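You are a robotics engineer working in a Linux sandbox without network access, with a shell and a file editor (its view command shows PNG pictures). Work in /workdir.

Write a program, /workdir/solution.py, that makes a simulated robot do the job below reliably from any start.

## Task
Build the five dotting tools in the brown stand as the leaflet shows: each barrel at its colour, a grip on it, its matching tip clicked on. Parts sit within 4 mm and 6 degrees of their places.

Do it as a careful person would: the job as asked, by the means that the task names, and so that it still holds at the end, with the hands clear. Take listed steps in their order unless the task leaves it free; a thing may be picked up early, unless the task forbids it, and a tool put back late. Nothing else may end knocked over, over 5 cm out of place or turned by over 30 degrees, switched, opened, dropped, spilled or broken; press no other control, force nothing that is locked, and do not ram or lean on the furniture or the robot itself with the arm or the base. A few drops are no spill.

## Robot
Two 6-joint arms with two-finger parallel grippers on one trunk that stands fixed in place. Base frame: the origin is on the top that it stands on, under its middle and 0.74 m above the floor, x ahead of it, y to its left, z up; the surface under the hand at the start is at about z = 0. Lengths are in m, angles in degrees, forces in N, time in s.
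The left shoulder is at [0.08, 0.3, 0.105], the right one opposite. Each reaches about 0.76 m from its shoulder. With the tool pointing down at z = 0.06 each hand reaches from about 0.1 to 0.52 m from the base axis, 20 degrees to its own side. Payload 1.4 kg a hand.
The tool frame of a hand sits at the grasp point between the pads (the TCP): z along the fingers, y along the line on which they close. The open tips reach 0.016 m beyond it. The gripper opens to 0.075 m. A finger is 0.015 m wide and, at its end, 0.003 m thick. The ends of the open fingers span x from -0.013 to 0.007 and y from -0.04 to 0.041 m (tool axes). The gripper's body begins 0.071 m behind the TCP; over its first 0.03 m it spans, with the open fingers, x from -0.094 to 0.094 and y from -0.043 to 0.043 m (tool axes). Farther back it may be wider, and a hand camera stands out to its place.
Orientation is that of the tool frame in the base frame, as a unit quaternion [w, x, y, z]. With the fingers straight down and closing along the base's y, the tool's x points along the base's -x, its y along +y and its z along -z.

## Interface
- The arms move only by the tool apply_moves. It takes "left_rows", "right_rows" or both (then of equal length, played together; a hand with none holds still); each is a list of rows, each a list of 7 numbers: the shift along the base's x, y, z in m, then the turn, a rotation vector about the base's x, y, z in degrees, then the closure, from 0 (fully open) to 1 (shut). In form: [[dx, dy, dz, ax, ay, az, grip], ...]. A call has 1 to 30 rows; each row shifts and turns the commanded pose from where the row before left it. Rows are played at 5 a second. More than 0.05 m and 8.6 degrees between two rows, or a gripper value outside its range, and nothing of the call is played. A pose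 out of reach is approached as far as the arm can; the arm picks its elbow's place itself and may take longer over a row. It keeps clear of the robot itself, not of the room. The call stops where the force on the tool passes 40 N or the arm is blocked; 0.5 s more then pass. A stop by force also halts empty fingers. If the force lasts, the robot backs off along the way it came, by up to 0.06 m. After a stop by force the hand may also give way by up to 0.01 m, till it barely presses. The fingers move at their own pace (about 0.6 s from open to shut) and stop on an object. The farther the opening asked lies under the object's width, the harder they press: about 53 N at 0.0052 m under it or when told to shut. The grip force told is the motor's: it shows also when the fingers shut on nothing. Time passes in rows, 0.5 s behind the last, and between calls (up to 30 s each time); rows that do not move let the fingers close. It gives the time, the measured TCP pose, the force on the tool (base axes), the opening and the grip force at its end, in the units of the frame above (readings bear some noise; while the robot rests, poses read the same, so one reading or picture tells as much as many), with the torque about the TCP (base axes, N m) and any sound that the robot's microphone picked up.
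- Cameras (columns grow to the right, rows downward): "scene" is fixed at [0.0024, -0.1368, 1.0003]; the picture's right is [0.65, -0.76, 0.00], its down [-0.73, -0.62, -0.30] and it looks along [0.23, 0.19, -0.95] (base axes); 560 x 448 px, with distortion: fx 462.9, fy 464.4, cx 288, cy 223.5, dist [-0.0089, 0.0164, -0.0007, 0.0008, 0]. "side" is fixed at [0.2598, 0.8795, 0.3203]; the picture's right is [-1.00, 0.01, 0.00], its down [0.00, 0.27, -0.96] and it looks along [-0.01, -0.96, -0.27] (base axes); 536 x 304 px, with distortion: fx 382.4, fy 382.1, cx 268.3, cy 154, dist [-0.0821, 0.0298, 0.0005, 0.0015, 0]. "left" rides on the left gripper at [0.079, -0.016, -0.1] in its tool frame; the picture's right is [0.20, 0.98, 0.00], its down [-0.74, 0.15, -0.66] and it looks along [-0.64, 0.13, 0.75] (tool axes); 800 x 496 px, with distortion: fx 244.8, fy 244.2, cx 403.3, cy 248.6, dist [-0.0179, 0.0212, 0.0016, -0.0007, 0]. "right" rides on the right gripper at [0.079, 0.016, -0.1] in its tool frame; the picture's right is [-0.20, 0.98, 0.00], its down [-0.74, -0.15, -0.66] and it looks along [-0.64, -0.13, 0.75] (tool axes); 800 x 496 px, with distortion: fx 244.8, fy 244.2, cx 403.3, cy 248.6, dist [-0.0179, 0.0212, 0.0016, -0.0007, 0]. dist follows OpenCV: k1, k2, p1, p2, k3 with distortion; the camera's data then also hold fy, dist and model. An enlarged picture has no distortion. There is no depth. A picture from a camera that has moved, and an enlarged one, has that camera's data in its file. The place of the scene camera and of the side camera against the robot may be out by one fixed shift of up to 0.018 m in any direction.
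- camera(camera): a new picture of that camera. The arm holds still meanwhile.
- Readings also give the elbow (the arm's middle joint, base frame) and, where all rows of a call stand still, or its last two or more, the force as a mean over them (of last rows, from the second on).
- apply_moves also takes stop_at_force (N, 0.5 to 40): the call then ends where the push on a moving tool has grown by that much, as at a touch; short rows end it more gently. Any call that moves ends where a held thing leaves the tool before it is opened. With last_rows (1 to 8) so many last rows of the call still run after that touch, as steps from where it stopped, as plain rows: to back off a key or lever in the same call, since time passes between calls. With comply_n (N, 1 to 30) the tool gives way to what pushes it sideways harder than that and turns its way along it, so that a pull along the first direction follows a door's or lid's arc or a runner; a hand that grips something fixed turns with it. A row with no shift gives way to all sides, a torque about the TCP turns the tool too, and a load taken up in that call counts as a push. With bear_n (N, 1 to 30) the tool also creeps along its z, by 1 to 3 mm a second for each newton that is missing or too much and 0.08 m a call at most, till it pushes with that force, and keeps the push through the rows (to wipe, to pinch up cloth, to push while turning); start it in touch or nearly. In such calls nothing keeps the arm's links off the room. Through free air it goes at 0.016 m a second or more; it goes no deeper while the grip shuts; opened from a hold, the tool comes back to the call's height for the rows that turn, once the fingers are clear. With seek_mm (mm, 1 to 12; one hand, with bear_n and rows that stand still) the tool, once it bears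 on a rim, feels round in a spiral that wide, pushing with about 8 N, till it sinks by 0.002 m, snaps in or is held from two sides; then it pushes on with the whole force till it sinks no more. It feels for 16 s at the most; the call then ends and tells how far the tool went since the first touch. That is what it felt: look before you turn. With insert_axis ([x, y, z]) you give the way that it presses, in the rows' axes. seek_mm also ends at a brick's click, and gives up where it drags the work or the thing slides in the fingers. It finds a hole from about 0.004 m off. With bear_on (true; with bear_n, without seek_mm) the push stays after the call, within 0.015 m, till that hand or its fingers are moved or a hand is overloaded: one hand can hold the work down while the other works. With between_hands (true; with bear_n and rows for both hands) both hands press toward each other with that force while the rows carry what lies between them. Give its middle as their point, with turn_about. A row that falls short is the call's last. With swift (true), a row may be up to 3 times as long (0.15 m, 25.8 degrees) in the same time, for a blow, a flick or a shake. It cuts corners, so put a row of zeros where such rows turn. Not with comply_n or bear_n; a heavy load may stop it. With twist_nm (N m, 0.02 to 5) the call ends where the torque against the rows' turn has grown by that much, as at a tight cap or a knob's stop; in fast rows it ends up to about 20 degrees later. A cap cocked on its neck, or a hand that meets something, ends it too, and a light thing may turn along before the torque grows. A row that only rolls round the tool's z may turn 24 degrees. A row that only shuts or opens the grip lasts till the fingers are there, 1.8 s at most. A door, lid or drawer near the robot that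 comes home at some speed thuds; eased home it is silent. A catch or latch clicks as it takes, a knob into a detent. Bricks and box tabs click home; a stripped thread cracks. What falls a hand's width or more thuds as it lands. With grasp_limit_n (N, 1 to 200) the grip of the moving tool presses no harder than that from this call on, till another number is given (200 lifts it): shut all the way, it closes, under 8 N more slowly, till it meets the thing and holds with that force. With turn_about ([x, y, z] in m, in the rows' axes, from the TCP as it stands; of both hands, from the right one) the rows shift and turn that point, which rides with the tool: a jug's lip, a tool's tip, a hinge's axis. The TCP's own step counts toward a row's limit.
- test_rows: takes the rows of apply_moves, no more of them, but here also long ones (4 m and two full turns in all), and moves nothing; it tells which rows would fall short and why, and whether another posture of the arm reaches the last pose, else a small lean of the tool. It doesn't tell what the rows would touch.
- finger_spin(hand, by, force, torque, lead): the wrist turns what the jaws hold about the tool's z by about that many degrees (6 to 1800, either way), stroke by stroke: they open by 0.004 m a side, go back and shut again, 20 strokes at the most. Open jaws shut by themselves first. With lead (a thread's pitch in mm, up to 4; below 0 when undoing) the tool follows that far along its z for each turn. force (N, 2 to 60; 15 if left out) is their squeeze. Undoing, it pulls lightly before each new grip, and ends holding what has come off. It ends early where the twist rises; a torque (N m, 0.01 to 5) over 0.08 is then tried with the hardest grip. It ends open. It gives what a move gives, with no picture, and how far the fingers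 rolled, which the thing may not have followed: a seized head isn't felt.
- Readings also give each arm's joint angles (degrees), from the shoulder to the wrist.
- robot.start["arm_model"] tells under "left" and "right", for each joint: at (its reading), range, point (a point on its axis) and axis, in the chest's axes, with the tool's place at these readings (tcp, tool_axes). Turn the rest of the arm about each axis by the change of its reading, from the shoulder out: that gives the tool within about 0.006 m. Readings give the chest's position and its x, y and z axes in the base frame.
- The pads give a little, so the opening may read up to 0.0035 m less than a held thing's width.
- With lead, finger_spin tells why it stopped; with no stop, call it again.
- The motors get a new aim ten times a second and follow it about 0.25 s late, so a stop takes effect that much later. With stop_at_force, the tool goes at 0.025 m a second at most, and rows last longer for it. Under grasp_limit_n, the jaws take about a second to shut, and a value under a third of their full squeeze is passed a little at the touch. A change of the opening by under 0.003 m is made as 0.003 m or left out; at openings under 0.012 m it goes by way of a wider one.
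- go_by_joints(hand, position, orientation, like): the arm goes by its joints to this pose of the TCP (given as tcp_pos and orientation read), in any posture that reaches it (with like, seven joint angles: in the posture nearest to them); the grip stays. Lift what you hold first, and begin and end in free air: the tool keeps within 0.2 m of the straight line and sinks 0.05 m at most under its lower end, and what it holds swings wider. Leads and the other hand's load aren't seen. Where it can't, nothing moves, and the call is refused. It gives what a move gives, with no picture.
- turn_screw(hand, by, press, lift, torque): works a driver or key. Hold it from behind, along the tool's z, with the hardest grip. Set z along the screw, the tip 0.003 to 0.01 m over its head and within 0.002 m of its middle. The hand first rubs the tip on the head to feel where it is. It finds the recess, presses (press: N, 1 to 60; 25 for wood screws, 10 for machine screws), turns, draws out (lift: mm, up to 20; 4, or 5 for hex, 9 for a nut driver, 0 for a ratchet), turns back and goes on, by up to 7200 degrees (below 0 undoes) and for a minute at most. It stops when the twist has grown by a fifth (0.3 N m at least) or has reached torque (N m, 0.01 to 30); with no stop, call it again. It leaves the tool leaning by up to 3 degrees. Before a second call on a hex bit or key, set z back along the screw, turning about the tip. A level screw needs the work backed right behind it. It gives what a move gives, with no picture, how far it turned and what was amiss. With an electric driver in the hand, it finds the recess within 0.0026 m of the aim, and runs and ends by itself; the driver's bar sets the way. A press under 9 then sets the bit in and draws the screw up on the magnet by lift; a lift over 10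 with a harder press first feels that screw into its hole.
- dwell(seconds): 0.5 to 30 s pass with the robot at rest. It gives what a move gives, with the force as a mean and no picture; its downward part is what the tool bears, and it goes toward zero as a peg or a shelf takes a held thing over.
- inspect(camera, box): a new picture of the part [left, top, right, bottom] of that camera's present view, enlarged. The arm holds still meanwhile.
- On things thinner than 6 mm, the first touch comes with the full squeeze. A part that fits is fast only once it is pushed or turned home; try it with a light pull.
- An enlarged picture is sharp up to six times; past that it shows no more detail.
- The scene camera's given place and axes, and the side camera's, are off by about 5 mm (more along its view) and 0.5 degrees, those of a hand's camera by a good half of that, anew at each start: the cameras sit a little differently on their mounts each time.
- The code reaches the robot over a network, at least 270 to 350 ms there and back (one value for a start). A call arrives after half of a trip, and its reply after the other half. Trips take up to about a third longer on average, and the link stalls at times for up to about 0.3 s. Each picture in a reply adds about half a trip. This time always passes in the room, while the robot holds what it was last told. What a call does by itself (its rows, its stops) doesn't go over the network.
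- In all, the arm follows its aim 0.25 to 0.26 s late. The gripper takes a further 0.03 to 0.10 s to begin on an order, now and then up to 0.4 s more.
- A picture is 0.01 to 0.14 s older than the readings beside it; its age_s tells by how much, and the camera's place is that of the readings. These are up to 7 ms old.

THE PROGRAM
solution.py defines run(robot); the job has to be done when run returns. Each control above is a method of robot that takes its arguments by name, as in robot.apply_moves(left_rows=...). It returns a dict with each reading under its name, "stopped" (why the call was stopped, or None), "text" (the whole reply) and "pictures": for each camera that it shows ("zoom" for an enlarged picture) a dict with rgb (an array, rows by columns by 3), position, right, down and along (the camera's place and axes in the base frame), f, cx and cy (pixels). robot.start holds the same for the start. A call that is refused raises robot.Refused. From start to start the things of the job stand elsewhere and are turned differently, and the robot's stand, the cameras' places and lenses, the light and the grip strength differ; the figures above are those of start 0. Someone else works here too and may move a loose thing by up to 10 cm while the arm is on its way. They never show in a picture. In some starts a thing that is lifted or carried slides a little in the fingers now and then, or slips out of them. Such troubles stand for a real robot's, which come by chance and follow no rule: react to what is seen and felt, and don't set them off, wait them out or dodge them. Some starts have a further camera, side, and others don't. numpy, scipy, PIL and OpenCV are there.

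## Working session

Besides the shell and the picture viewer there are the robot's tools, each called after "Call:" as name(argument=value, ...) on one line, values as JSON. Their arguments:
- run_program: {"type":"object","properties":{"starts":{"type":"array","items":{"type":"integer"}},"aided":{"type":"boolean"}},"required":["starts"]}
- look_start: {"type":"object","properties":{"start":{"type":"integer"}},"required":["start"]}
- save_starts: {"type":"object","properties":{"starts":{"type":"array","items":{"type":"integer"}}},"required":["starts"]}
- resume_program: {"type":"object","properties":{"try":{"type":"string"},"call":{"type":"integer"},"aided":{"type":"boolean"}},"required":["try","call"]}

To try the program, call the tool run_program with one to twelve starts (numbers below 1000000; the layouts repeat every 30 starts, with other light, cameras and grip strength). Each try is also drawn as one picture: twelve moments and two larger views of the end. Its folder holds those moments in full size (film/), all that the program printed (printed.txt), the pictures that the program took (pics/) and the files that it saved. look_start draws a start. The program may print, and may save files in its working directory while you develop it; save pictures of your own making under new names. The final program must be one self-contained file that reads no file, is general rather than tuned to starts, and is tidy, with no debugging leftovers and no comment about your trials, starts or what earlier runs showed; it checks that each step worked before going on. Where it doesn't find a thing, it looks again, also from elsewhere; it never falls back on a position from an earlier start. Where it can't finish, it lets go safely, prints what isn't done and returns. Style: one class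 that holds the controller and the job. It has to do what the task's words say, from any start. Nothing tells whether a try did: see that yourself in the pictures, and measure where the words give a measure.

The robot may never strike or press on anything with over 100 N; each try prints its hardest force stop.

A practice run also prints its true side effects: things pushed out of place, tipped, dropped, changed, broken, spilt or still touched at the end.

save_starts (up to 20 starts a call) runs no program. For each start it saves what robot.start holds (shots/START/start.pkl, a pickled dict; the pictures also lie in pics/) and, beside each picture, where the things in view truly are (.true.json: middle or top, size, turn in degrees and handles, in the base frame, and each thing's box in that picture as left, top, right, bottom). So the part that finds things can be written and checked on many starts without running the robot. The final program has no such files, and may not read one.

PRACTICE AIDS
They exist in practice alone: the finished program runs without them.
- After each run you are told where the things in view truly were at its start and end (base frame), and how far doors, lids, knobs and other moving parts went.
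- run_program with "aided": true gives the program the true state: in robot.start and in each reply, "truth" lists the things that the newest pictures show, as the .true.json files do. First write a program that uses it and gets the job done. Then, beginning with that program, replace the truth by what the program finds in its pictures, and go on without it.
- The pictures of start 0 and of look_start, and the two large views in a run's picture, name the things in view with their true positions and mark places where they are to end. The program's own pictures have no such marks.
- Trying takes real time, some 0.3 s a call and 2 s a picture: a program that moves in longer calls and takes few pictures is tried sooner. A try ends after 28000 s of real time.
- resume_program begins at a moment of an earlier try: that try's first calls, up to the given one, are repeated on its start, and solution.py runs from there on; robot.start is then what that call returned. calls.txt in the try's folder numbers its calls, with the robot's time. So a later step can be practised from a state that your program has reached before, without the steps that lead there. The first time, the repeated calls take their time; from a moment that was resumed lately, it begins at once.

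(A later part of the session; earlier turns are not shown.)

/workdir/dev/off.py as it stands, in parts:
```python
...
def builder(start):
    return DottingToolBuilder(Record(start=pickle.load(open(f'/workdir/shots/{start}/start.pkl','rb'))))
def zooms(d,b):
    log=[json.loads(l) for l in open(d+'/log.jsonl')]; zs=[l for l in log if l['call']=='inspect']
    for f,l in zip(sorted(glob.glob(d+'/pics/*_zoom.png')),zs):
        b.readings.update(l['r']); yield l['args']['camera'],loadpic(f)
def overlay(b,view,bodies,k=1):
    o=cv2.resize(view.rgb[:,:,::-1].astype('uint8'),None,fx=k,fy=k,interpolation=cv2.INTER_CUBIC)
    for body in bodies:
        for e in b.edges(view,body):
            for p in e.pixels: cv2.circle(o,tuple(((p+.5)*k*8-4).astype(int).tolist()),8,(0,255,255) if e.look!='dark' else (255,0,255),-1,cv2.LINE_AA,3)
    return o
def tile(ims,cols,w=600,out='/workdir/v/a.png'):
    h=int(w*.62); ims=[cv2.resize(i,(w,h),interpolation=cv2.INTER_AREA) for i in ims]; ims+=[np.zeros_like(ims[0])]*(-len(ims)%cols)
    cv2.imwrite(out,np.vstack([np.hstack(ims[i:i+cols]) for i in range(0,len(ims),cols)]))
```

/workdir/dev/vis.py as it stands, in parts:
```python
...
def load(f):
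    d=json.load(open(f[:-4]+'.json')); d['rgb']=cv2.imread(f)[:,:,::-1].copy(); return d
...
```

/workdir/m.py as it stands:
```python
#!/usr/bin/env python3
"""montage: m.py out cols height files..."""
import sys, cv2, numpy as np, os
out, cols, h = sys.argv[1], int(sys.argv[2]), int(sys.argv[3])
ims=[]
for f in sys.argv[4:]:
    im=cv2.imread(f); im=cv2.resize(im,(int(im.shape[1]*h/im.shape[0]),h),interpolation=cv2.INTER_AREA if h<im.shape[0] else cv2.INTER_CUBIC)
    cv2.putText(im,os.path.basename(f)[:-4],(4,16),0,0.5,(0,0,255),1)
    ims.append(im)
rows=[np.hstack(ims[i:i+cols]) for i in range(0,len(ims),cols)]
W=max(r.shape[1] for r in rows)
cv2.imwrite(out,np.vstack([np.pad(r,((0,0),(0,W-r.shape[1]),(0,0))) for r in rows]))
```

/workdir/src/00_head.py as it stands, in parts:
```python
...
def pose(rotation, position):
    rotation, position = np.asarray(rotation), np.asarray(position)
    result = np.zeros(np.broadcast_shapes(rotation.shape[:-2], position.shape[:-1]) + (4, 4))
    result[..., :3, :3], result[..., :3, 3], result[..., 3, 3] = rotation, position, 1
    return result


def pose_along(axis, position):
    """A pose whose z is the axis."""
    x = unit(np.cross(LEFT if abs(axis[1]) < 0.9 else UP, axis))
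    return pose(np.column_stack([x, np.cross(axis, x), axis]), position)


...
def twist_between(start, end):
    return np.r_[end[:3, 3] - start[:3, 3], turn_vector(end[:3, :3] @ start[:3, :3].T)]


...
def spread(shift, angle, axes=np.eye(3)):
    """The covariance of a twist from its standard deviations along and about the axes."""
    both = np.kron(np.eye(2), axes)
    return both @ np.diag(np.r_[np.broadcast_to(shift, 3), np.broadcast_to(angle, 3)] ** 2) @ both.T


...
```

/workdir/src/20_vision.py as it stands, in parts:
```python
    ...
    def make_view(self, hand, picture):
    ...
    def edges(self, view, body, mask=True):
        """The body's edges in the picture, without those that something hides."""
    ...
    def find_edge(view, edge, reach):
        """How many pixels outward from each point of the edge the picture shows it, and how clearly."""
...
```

View /workdir/start0/pics/000_scene.png

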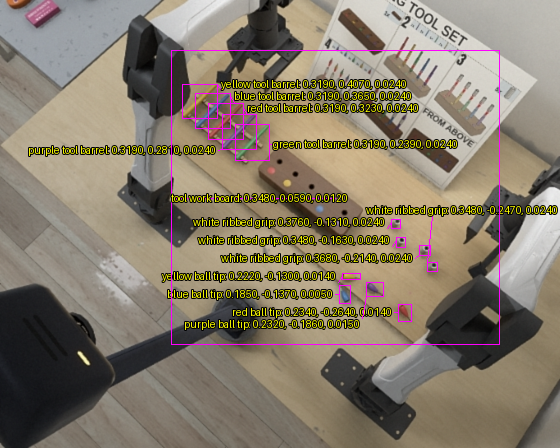

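```bash
cd /workdir && ls runs/005_start0/pics/*.png | head -60; ./m.py v/a.png 3 370 $(ls runs/005_start0/pics/*_zoom.png | head -12); cat shots/0/pics/*scene*.true.json | head -c 2500; cat dev/e2.py dev/e3.py
```

```text
runs/005_start0/pics/000_left.png
runs/005_start0/pics/000_right.png
runs/005_start0/pics/000_scene.png
runs/005_start0/pics/000_side.png
runs/005_start0/pics/004_left.png
runs/005_start0/pics/005_zoom.png
runs/005_start0/pics/013_right.png
runs/005_start0/pics/015_zoom.png
runs/005_start0/pics/019_right.png
runs/005_start0/pics/020_zoom.png
runs/005_start0/pics/021_zoom.png
runs/005_start0/pics/022_zoom.png
runs/005_start0/pics/027_right.png
runs/005_start0/pics/028_zoom.png
runs/005_start0/pics/032_zoom.png
runs/005_start0/pics/033_zoom.png
{"time_s": 0.0, "things": [{"name": "red tool barrel", "centre": [0.319, 0.323, 0.024], "size": [0.011, 0.011, 0.112], "yaw": 90.0, "tilt": 90, "foot_top_z": [0.019, 0.03], "box": [208, 103, 243, 139]}, {"name": "white ribbed grip", "centre": [0.376, -0.131, 0.024], "size": [0.014, 0.014, 0.03], "yaw": -54.0, "tilt": 0, "foot_top_z": [0.009, 0.039], "box": [391, 219, 400, 228]}, {"name": "yellow tool barrel", "centre": [0.319, 0.407, 0.024], "size": [0.011, 0.011, 0.112], "yaw": 90.0, "tilt": 90, "foot_top_z": [0.019, 0.03], "box": [182, 84, 217, 118]}, {"name": "white ribbed grip", "centre": [0.348, -0.163, 0.024], "size": [0.014, 0.014, 0.03], "yaw": -90.0, "tilt": 0, "foot_top_z": [0.009, 0.039], "box": [396, 237, 405, 247]}, {"name": "green tool barrel", "centre": [0.319, 0.239, 0.024], "size": [0.011, 0.011, 0.112], "yaw": 90.0, "tilt": 90, "foot_top_z": [0.019, 0.03], "box": [235, 124, 269, 160]}, {"name": "white ribbed grip", "centre": [0.368, -0.214, 0.024], "size": [0.014, 0.014, 0.03], "yaw": 72.0, "tilt":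 0, "foot_top_z": [0.009, 0.039], "box": [419, 245, 430, 255]}, {"name": "blue tool barrel", "centre": [0.319, 0.365, 0.024], "size": [0.011, 0.011, 0.112], "yaw": 90.0, "tilt": 90, "foot_top_z": [0.019, 0.03], "box": [195, 93, 230, 128]}, {"name": "white ribbed grip", "centre": [0.348, -0.247, 0.024], "size": [0.014, 0.014, 0.03], "yaw": -90.0, "tilt": 0, "foot_top_z": [0.009, 0.039], "box": [427, 262, 437, 271]}, {"name": "purple tool barrel", "centre": [0.319, 0.281, 0.024], "size": [0.011, 0.011, 0.112], "yaw": 90.0, "tilt": 90, "foot_top_z": [0.019, 0.03], "box": [222, 114, 256, 149]}, {"name": "white ribbed grip", "centre": [0.37, -0.358, 0.007], "size": [0.014, 0.014, 0.03], "yaw": 13.0, "tilt": 90, "foot_top_z": [-0.002, 0.015]}, {"name": "red ball tip", "centre": [0.234, -0.264, 0.014], "size": [0.014, 0.014, 0.038], "yaw": -106.0, "tilt": 103, "foot_top_z": [0.003, 0.025], "box": [398, 304, 411, 321]}, {"name": "yellow ball tip", "centre": [0.222, -0.13, 0.014], "size": [0.014, 0.014, 0.038], "yaw": -55.0, "tilt": 103, "foot_top_z": [0.003, 0.025], "box": [342, 273, 360, 279]}, {"name": "green ball tip", "centre": [0.235, -0.33, 0.014], "size": [0.014, 0.014, 0.038], "yaw": 75.0, "tilt": 102, "foot_top_z": [0.003, 0.025]}, {"name": "blue ball tip", "centre": [0.185, -0.137, 0.005], "size": [0.014, 0.014, 0.039], "yaw": 147.0, "tilt": 101, "foot_top_z": [-0.008, 0.019], "box": [339, 285, 350, 303]}, {"name": "purple ball tip", "centre":def run(robot):
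    b=B(robot)
    b.go('left',[0.33,0.30,0.09],tool(0,-10))
    b.go('left',[0.33,0.281,0.06],tool(0,-20)); b.setgrip('left',0.6)
    b.pic('left'); b.zoomat('left',[0.319,0.281,0.024],0.06)
    b.go('left',[0.33,0.281,0.14],tool(0,0))
    b.go('left',[0.3,0.06,0.15],tool(-45,45),it=2)
    b.go('right',[0.33,-0.25,0.14],tool(10,20))
    b.camto('right',[0.16,-0.1,0.16],55,25)
    b.pic('right'); b.zoomat('right',[0.29,0.07,0.16],0.05)
    b.go('right',[0.3,-0.25,0.14],tool(10,20))
    b.go('right',[0.27,-0.26,0.07],tool(10,0))
    b.pic('right')
    for X in ([0.234, -0.264, 0.014],[0.232, -0.186, 0.015],[0.235, -0.33, 0.014]): b.zoomat('right',X,0.025)
    b.go('right',[0.3,-0.25,0.10],tool(10,30))
    b.go('right',[0.335,-0.25,0.06],tool(10,45)); b.setgrip('right',0.5)
    b.pic('right'); b.zoomat('right',[0.348,-0.247,0.024],0.025)
    b.go('right',[0.3,-0.25,0.10],tool(10,30))
    b.go('right',[0.33,-0.34,0.06],tool(-10,45))
    b.zoomat('right',[0.37, -0.358, 0.007],0.025); b.zoomat('right',[0.235, -0.33, 0.014],0.025)
def run(robot):
    b=B(robot)
    t=robot.start['truth']; bar=[x for x in t if x['name']=='green tool barrel'][0]['centre']
    sx,sy=bar[0]-0.011,bar[1]-0.18
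    print('stand',sx,sy)
    P=[[sx+dx,sy+dy,0.049] for dx in (-.035,.04) for dy in (-.105,.105)]
    rs=np.random.RandomState(1)
    for h,sg in (('left',1),('right',-1)):
        b.go(h,[0.3,0.25*sg,0.17],tool(-20*sg,20))
        for (az,pit,d,dy,z) in [(0,0,.075,.1,.22),(20,0,.08,.06,.22),(40,10,.1,.05,.22),(60,20,.12,.0,.22),(30,30,.15,0,.22),(0,30,.15,.03,.22),(-20,25,.14,.05,.22),(10,50,.17,0,.17),(40,50,.17,-.03,.17),(60,50,.19,0,.17),(45,65,.17,-.04,.125),(20,65,.15,0,.12),(25,45,.14,-.06,.16),(70,10,.1,.08,.22),(90,5,.12,.06,.22),(30,20,.11,.02,.2)]:
            a=np.radians(-az*sg); c=np.array([sx-d*np.cos(a),sy+dy*sg-d*np.sin(a),z])
            b.camto(h,c,-az*sg,pit); b.zoompts(h,P)
        b.camto(h,[sx-.11,sy+.07*sg,.14],-30*sg,50)
        b.zoomat(h,[sx-.01,sy,.049],0.025)
        for v in ([1,2*sg,0],[1,2*sg,0],[-1,-2*sg,0],[-1,-2*sg,0],[0,0,2],[0,0,-2],[2,-sg,0],[-2,sg,0]):
            b.step(h,np.array(v)*0.001); b.zoompts(h,P)
        b.go(h,[0.3,0.3*sg,0.17],tool(0,20))
    b.go('left',[0.3,0.06,0.13],tool(-45,45),it=2)
    b.setgrip('left',0.8)
    b.camto('right',[0.165,-0.075,0.13],45,65)
    b.pic('right'); b.zoomat('right',[0.29,0.07,0.14],0.05)
```

View /workdir/v/a.png

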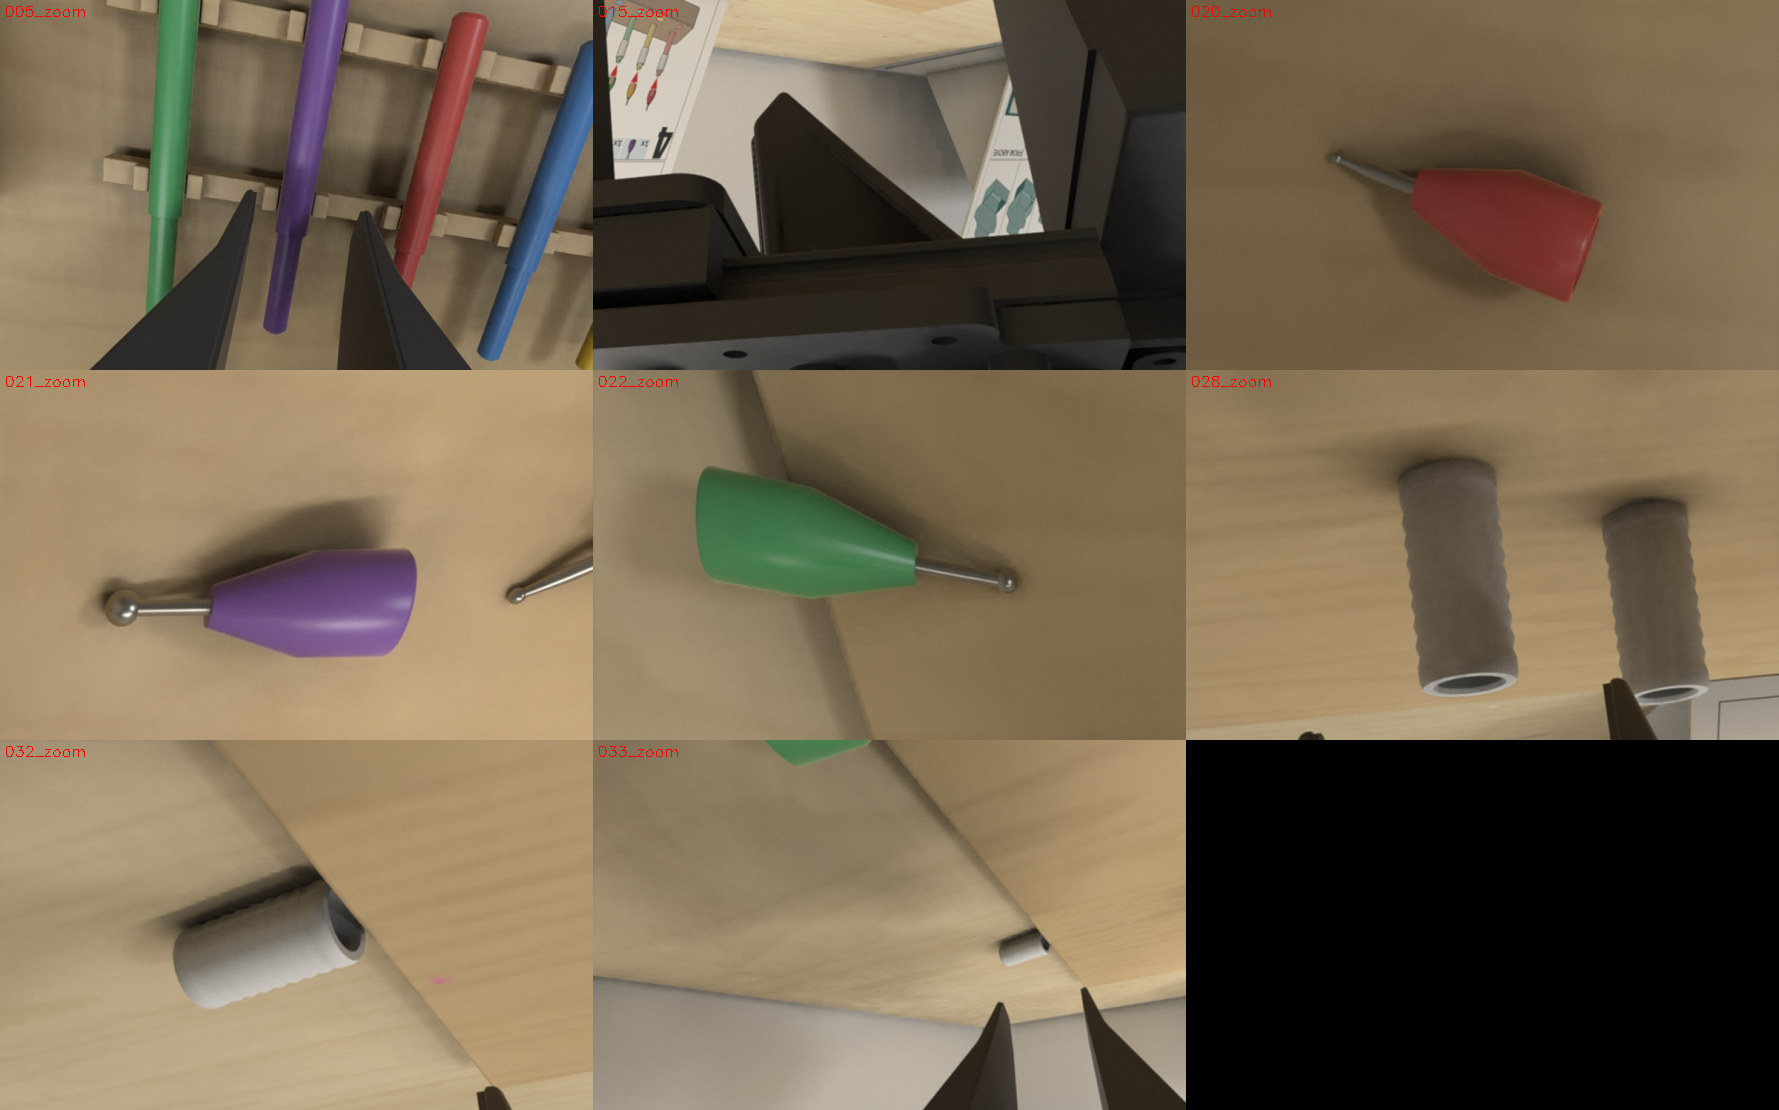

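```bash
cd /workdir/dev && cat > t2.py <<'E'
from off import *
for st,sy in ((0,.059),(3,.009)):
    b=builder(st)
    S=Record(kind='stand',pose=pose(np.eye(3),[.314,sy,.049]),mates=[],holes={c:np.array([0,(2-k)*.046,0]) for k,c in enumerate(COLOURS)})
    b.stand=S
    ims=[]
    for k,(h,p) in enumerate(zooms(f'../runs/006_start{st}',b)):
        if k%3: continue
        t=time.time()
        v=b.make_view(h,p); p0=v.pose.copy()
        v.spread=spread(4*MM,2*DEG)
        sup=b.fit([v],[S],[spread(1e-6,1e-6)],16*MM)
        d=twist_between(p0,v.pose)
        print(st,k,h,sup.ravel(),d[:3]*1000,d[3:]/DEG,round(time.time()-t,2),p['rgb'].shape)
        if k%6==0: ims.append(overlay(b,v,[S]))
    tile(ims,3,out=f'/workdir/v/a{st}.png')
E
python3 t2.py
```

```text
0 0 left [1.] [0.37 1.1  3.72] [-0.16 -0.58 -0.95] 0.22 (499, 800, 3)
0 3 left [1.] [ 1.84 -0.52  2.98] [ 0.2  -1.05 -0.92] 0.15 (499, 800, 3)
0 6 left [0.99] [-2.47 -1.32  3.01] [ 0.34 -0.17 -1.1 ] 0.14 (499, 800, 3)
0 9 left [0.99] [ 2.24 -0.    3.2 ] [ 0.55 -1.39 -0.88] 0.14 (499, 800, 3)
0 12 left [0.99] [-0.98 -0.24  2.28] [ 0.83 -0.92 -1.14] 0.14 (499, 800, 3)
0 15 left [1.] [0.96 0.34 2.99] [ 0.27 -0.78 -0.99] 0.14 (499, 800, 3)
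0 18 left [0.99] [-0.02  0.07  2.59] [ 0.87 -1.06 -1.07] 0.14 (499, 800, 3)
0 21 left [0.99] [0.99 0.75 2.64] [ 0.89 -1.05 -0.82] 0.15 (499, 800, 3)
0 24 left [0.98] [0.79 0.6  2.62] [ 0.86 -1.08 -0.87] 0.15 (499, 800, 3)
0 27 right [0.99] [-1.74 -2.58  2.96] [ 0.16 -0.58  2.64] 0.15 (499, 800, 3)
0 30 right [0.99] [-4.46 -0.67  1.06] [-1.21 -0.17  2.44] 0.15 (499, 800, 3)
0 33 right [1.] [-2.51 -2.31 -0.79] [-1.58 -1.82  2.58] 0.15 (499, 800, 3)
0 36 right [1.] [-1.53 -3.01 -2.06] [-2.54 -1.45  1.68] 0.15 (499, 800, 3)
0 39 right [0.97] [ 0.78 -2.2   3.41] [ 0.56 -0.51  2.57] 0.14 (499, 800, 3)
0 42 right [1.] [-2.6  -2.43 -0.27] [-1.77 -1.53  2.5 ] 0.15 (499, 800, 3)
0 45 right [1.] [-1.49 -3.22 -0.15] [-1.75 -1.56  2.28] 0.14 (499, 800, 3)
0 48 right [1.] [-2.35 -2.9   0.01] [-1.72 -1.55  2.48] 0.15 (499, 800, 3)
3 0 left [1.] [ 1.95 -0.41  6.81] [-0.88  0.25  2.69] 0.14 (499, 800, 3)
3 3 left [1.] [-2.39  3.34  4.43] [-1.09  1.07  2.25] 0.14 (499, 800, 3)
3 6 left [0.99] [-0.64 -1.62  5.32] [-1.32  0.16  2.07] 0.12 (499, 800, 3)
3 9 left [0.99] [-3.15  3.09  3.06] [-1.42  1.71  0.79] 0.14 (499, 800, 3)
3 12 left [0.99] [-3.17  0.78  3.78] [-1.71  1.09  1.04] 0.14 (499, 800, 3)
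3 15 left [1.] [-1.38  1.11  5.13] [-1.29  0.8   2.2 ] 0.13 (499, 800, 3)
3 18 left [1.] [-2.87  0.78  3.17] [-1.81  1.1   0.79] 0.14 (499, 800, 3)
3 21 left [0.99] [-2.06  1.64  3.24] [-1.83  1.12  1.01] 0.15 (499, 800, 3)
3 24 left [1.] [-2.64  1.18  3.18] [-1.81  1.1   0.86] 0.15 (499, 800, 3)
3 27 right [0.98] [ 3.85 -1.63  2.06] [-1.53 -0.64  0.19] 0.14 (499, 800, 3)
3 30 right [0.99] [ 5.68 -3.37 -1.67] [-1.64 -1.04 -0.  ] 0.15 (499, 800, 3)
3 33 right [0.99] [ 5.34 -1.76 -1.53] [-1.45 -0.65 -0.27] 0.16 (499, 800, 3)
3 36 right [1.] [ 7.52 -2.71 -2.14] [-1.53 -0.95 -0.59] 0.16 (499, 800, 3)
3 39 right [0.94] [ 4.34 -0.96  4.81] [-1.61 -0.5   0.25] 0.16 (499, 800, 3)
3 42 right [1.] [ 5.29 -1.7  -1.23] [-1.45 -0.64 -0.2 ] 0.16 (499, 800, 3)
3 45 right [1.] [ 6.3  -2.31 -1.14] [-1.43 -0.67 -0.45] 0.15 (499, 800, 3)
3 48 right [1.] [ 5.99 -2.08 -0.88] [-1.44 -0.69 -0.37] 0.16 (499, 800, 3)
```

```bash
cd /workdir/dev && cat > t3.py <<'E'
from off import *
b=builder(0)
def truepart(t):
    n=t['name']; kind=[k for k in PROFILES if k in n][0]; col=n.split()[0]
    ti=t['tilt']*DEG; y=(t['yaw']-(90 if kind=='barrel' else 0))*DEG
    ax=np.array([np.sin(ti)*np.cos(y),np.sin(ti)*np.sin(y),np.cos(ti)])
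    return Record(kind=kind,colour=col,mates=[],pose=pose_along(ax,t['centre']-ax*t['size'][2]/2))
T=json.load(open(glob.glob('../shots/0/pics/*scene*.true.json')[0]))['things']
P=[truepart(t) for t in T if any(k in t['name'] for k in PROFILES)]
b.parts=P
g=lambda k,c:[p for p in P if p.kind==k and p.colour==c]
want=[g('barrel','purple')+g('barrel','red'),None,g('tip','red'),g('tip','purple'),g('tip','green'),[g('grip','white')[3],g('grip','white')[2]],[g('grip','white')[4]],None]
ims=[]
for w,(h,p) in zip(want,zooms('../runs/005_start0',b)):
    if w is None: continue
    b.arms[h].errors[:6]=0
    v=b.make_view(h,p); t=time.time()
    v.spread=spread(1e-6,1e-6)
    p0=[x.pose.copy() for x in w]
    sup=b.fit([v],w,[spread([8*MM,8*MM,3*MM],8*DEG)]*len(w),12*MM)
    for x,q in zip(w,p0):
        d=twist_between(q,x.pose); print(x.kind,x.colour,sup.ravel(),d[:3]*1000,d[3:]/DEG,round(time.time()-t,2))
    ims.append(overlay(b,v,w))
tile(ims,2,800)
E
python3 t3.py
```

```text
barrel purple [0.94 0.91] [-4.01 -0.45 -1.05] [-0.    1.7   0.79] 0.25
barrel red [0.94 0.91] [-4.64  0.18 -2.44] [-0.    0.01  0.26] 0.25
tip red [0.81] [ 2.29 -4.04 -7.59] [-2.99  1.54 -2.8 ] 0.07
tip purple [0.51] [ 4.34 -3.95 -1.92] [ 1.09  0.52 -1.45] 0.07
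tip green [0.77] [-2.65 -6.54 -5.5 ] [-4.03  0.15 -3.91] 0.07
grip white [0.91 0.93] [-0.59 -3.99 -3.11] [1.24 6.93 0.  ] 0.13
grip white [0.91 0.93] [ 4.97 -4.52 -4.68] [0.48 4.23 0.  ] 0.13
grip white [0.32] [-4.45  2.24 -1.48] [ 0.02 -0.09 -1.25] 0.09
```

View /workdir/v/a.png

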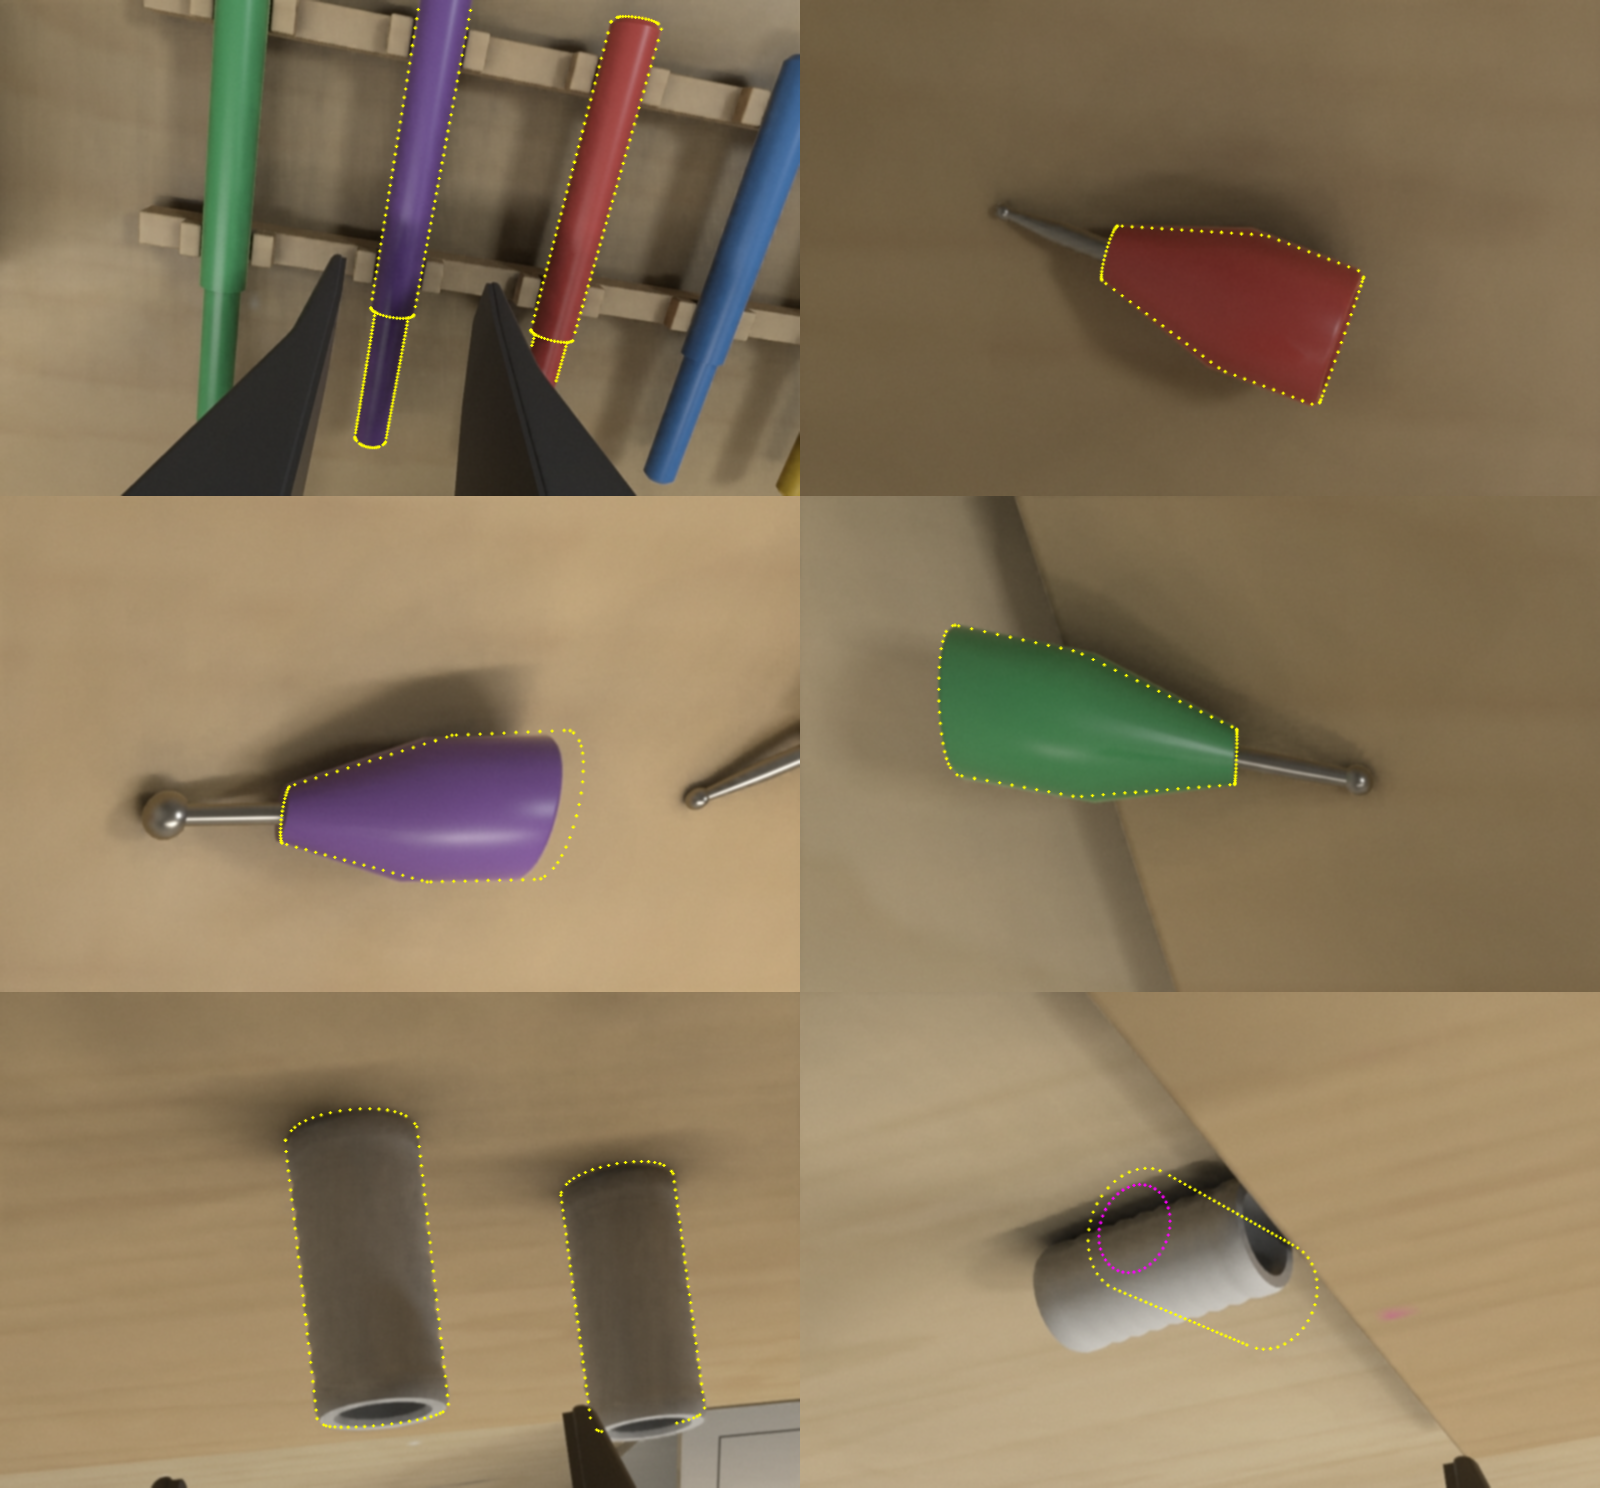

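```bash
cd /workdir/dev && cat > t4.py <<'E'
from off import *
exec(open('t3.py').read().split('ims=[]')[0].split('\n',1)[1])
from scipy.optimize import least_squares
def resid(v,x,r=6):
    out=[]
    for e in b.edges(v,x,False):
        m,t=b.find_edge(v,e,r); out.append((e,m,t))
    return out
D=[]
for w,(h,p) in zip(want,zooms('../runs/005_start0',b)):
    if w is None: continue
    D.append((b.make_view(h,p),w,dict(b.readings)))
import copy
def setp(z): PROFILES['tip']=MM*np.array([(0,7-z[3]),(z[3],7),(z[0],7),(z[1],z[2])])
for z in [(11,26,2.8,.4),(12,25,2.8,.4),(12,25,2.6,.4),(12,25,3,.4),(11.5,25,2.8,.4),(12,24.5,2.8,.4),(12,24,2.8,.4),(11,24,2.8,.4),(12,25.5,2.8,.4),(12.5,25,2.8,.4),(12,26,2.8,.4)]:
    setp(z); r=[];zz=[]
    for v,w,rd in D[1:4]:
        b.readings.update(rd); x=copy.deepcopy(w[0]); b.parts=[]; v.spread=spread(1e-6,1e-6)
        for i in range(3): b.fit([v],[x],[spread(10*MM,8*DEG)],12*MM if i==0 else 2*MM)
        e,m,t=resid(v,x)[0]; r.append(np.sqrt(np.average(m**2,weights=t))/e.scale*1000); zz.append((x.pose[2,3]-w[0].pose[2,3])*1000); zz.append(np.degrees(np.arccos(x.pose[2,2])))
    print(z,np.array(r)*100,np.array(zz))
print([ (t['name'],t['size']) for t in T if 'tip' in t['name']])
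E
python3 t4.py
```

```text
(11, 26, 2.8, 0.4) [22.74 30.28 22.02] [ -8.27 100.6  -10.97 105.27  -5.18 106.84]
(12, 25, 2.8, 0.4) [ 6.35 16.55  9.54] [ -3.66 103.86  -7.84 100.09  -2.75 103.1 ]
(12, 25, 2.6, 0.4) [ 8.64 19.64 12.92] [ -3.12 103.19  -7.86  99.51  -2.5  103.08]
(12, 25, 3, 0.4) [ 7.71 13.74  9.24] [ -4.26 104.89  -8.61  99.72  -3.29 102.96]
(11.5, 25, 2.8, 0.4) [ 7.71 18.17 12.49] [ -3.64 103.83  -7.84 100.    -2.81 102.92]
(12, 24.5, 2.8, 0.4) [10.63 16.23 10.17] [ -1.46 104.99  -6.58  99.04  -1.29 101.49]
(12, 24, 2.8, 0.4) [17.6  19.17 14.88] [  0.88 106.51  -4.68  98.84  -0.38  98.87]
(11, 24, 2.8, 0.4) [14.15 18.03 15.9 ] [  1.21 105.96  -3.71  97.94   1.22 100.67]
(12, 25.5, 2.8, 0.4) [10.54 19.27 13.84] [ -6.06 102.56  -9.64 101.92  -4.18 104.95]
(12.5, 25, 2.8, 0.4) [ 7.9  15.05  7.79] [ -3.89 103.91  -8.24 100.31  -3.   103.01]
(12, 26, 2.8, 0.4) [17.32 23.25 19.02] [ -8.32 100.78 -10.65 105.86  -4.95 107.6 ]
[('red ball tip', [0.014, 0.014, 0.038]), ('yellow ball tip', [0.014, 0.014, 0.038]), ('green ball tip', [0.014, 0.014, 0.038]), ('blue ball tip', [0.014, 0.014, 0.039]), ('purple ball tip', [0.014, 0.014, 0.04])]
```

```bash
cd /workdir && python3 - <<'E'
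import pickle,numpy as np
s=pickle.load(open('shots/0/start.pkl','rb'))
m=s['arm_model']['right']
for k in m: print(k,np.round(m[k],4).tolist() if not isinstance(m[k],str) else m[k])
print([k for k in s])
import json
l=[json.loads(x) for x in open('runs/005_start0/log.jsonl')]
print(l[2]['r']['text']); print(l[2]['r'].keys())
for i in range(30):
    s=pickle.load(open(f'shots/{i}/start.pkl','rb')); print(np.round(s['pictures']['scene']['position'],2),end=' ')
E
./m.py v/a.png 2 500 start0/pics/000_side.png shots/3/pics/*_scene.png runs/006_start0/film/*0[37]*; ls runs/006_start0/film runs/006_start0 | head -30
```

```text
at [0.26, 24.93, 0.0, 72.74, 82.24, 89.85, 0.38]
range [[-148.0, 173.0], [-88.0, 118.0], [0.0, 0.0], [2.0, 175.0], [-88.0, 88.0], [2.0, 178.0], [-118.0, 118.0]]
point [[0.06, -0.3, -0.0409], [0.08, -0.2999, 0.0], [0.08, -0.2999, 0.0], [0.1913, -0.2994, 0.2394], [0.4421, -0.2983, 0.2662], [0.4817, -0.2981, 0.1923], [0.4423, -0.2982, 0.1569]]
axis [[0.0, 0.0, 1.0], [-0.0045, 1.0, 0.0], [0.0, 0.0, 0.0], [-0.0045, 1.0, 0.0], [-0.0045, 1.0, 0.0], [-1.0, -0.0045, -0.0016], [0.0016, 0.0026, -1.0]]
runs/006_start0:
calls.txt
film
film.png
log.jsonl
pics
printed.txt
solution.py

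runs/006_start0/film:
00_0s.png
01_13s.png
02_24s.png
03_36s.png
04_48s.png
05_58s.png
06_77s.png
07_89s.png
08_100s.png
09_113s.png
10_126s.png
11_134s.pngTraceback (most recent call last):
  File "<stdin>", line 4, in <module>
    return _wrapfunc(a, 'round', decimals=decimals, out=out)
    return _wrapit(obj, method, *args, **kwds)
    result = getattr(arr, method)(*args, **kwds)
numpy._core._exceptions._UFuncOutputCastingError: Cannot cast ufunc 'multiply' output from dtype('float64') to dtype('bool') with casting rule 'same_kind'
```

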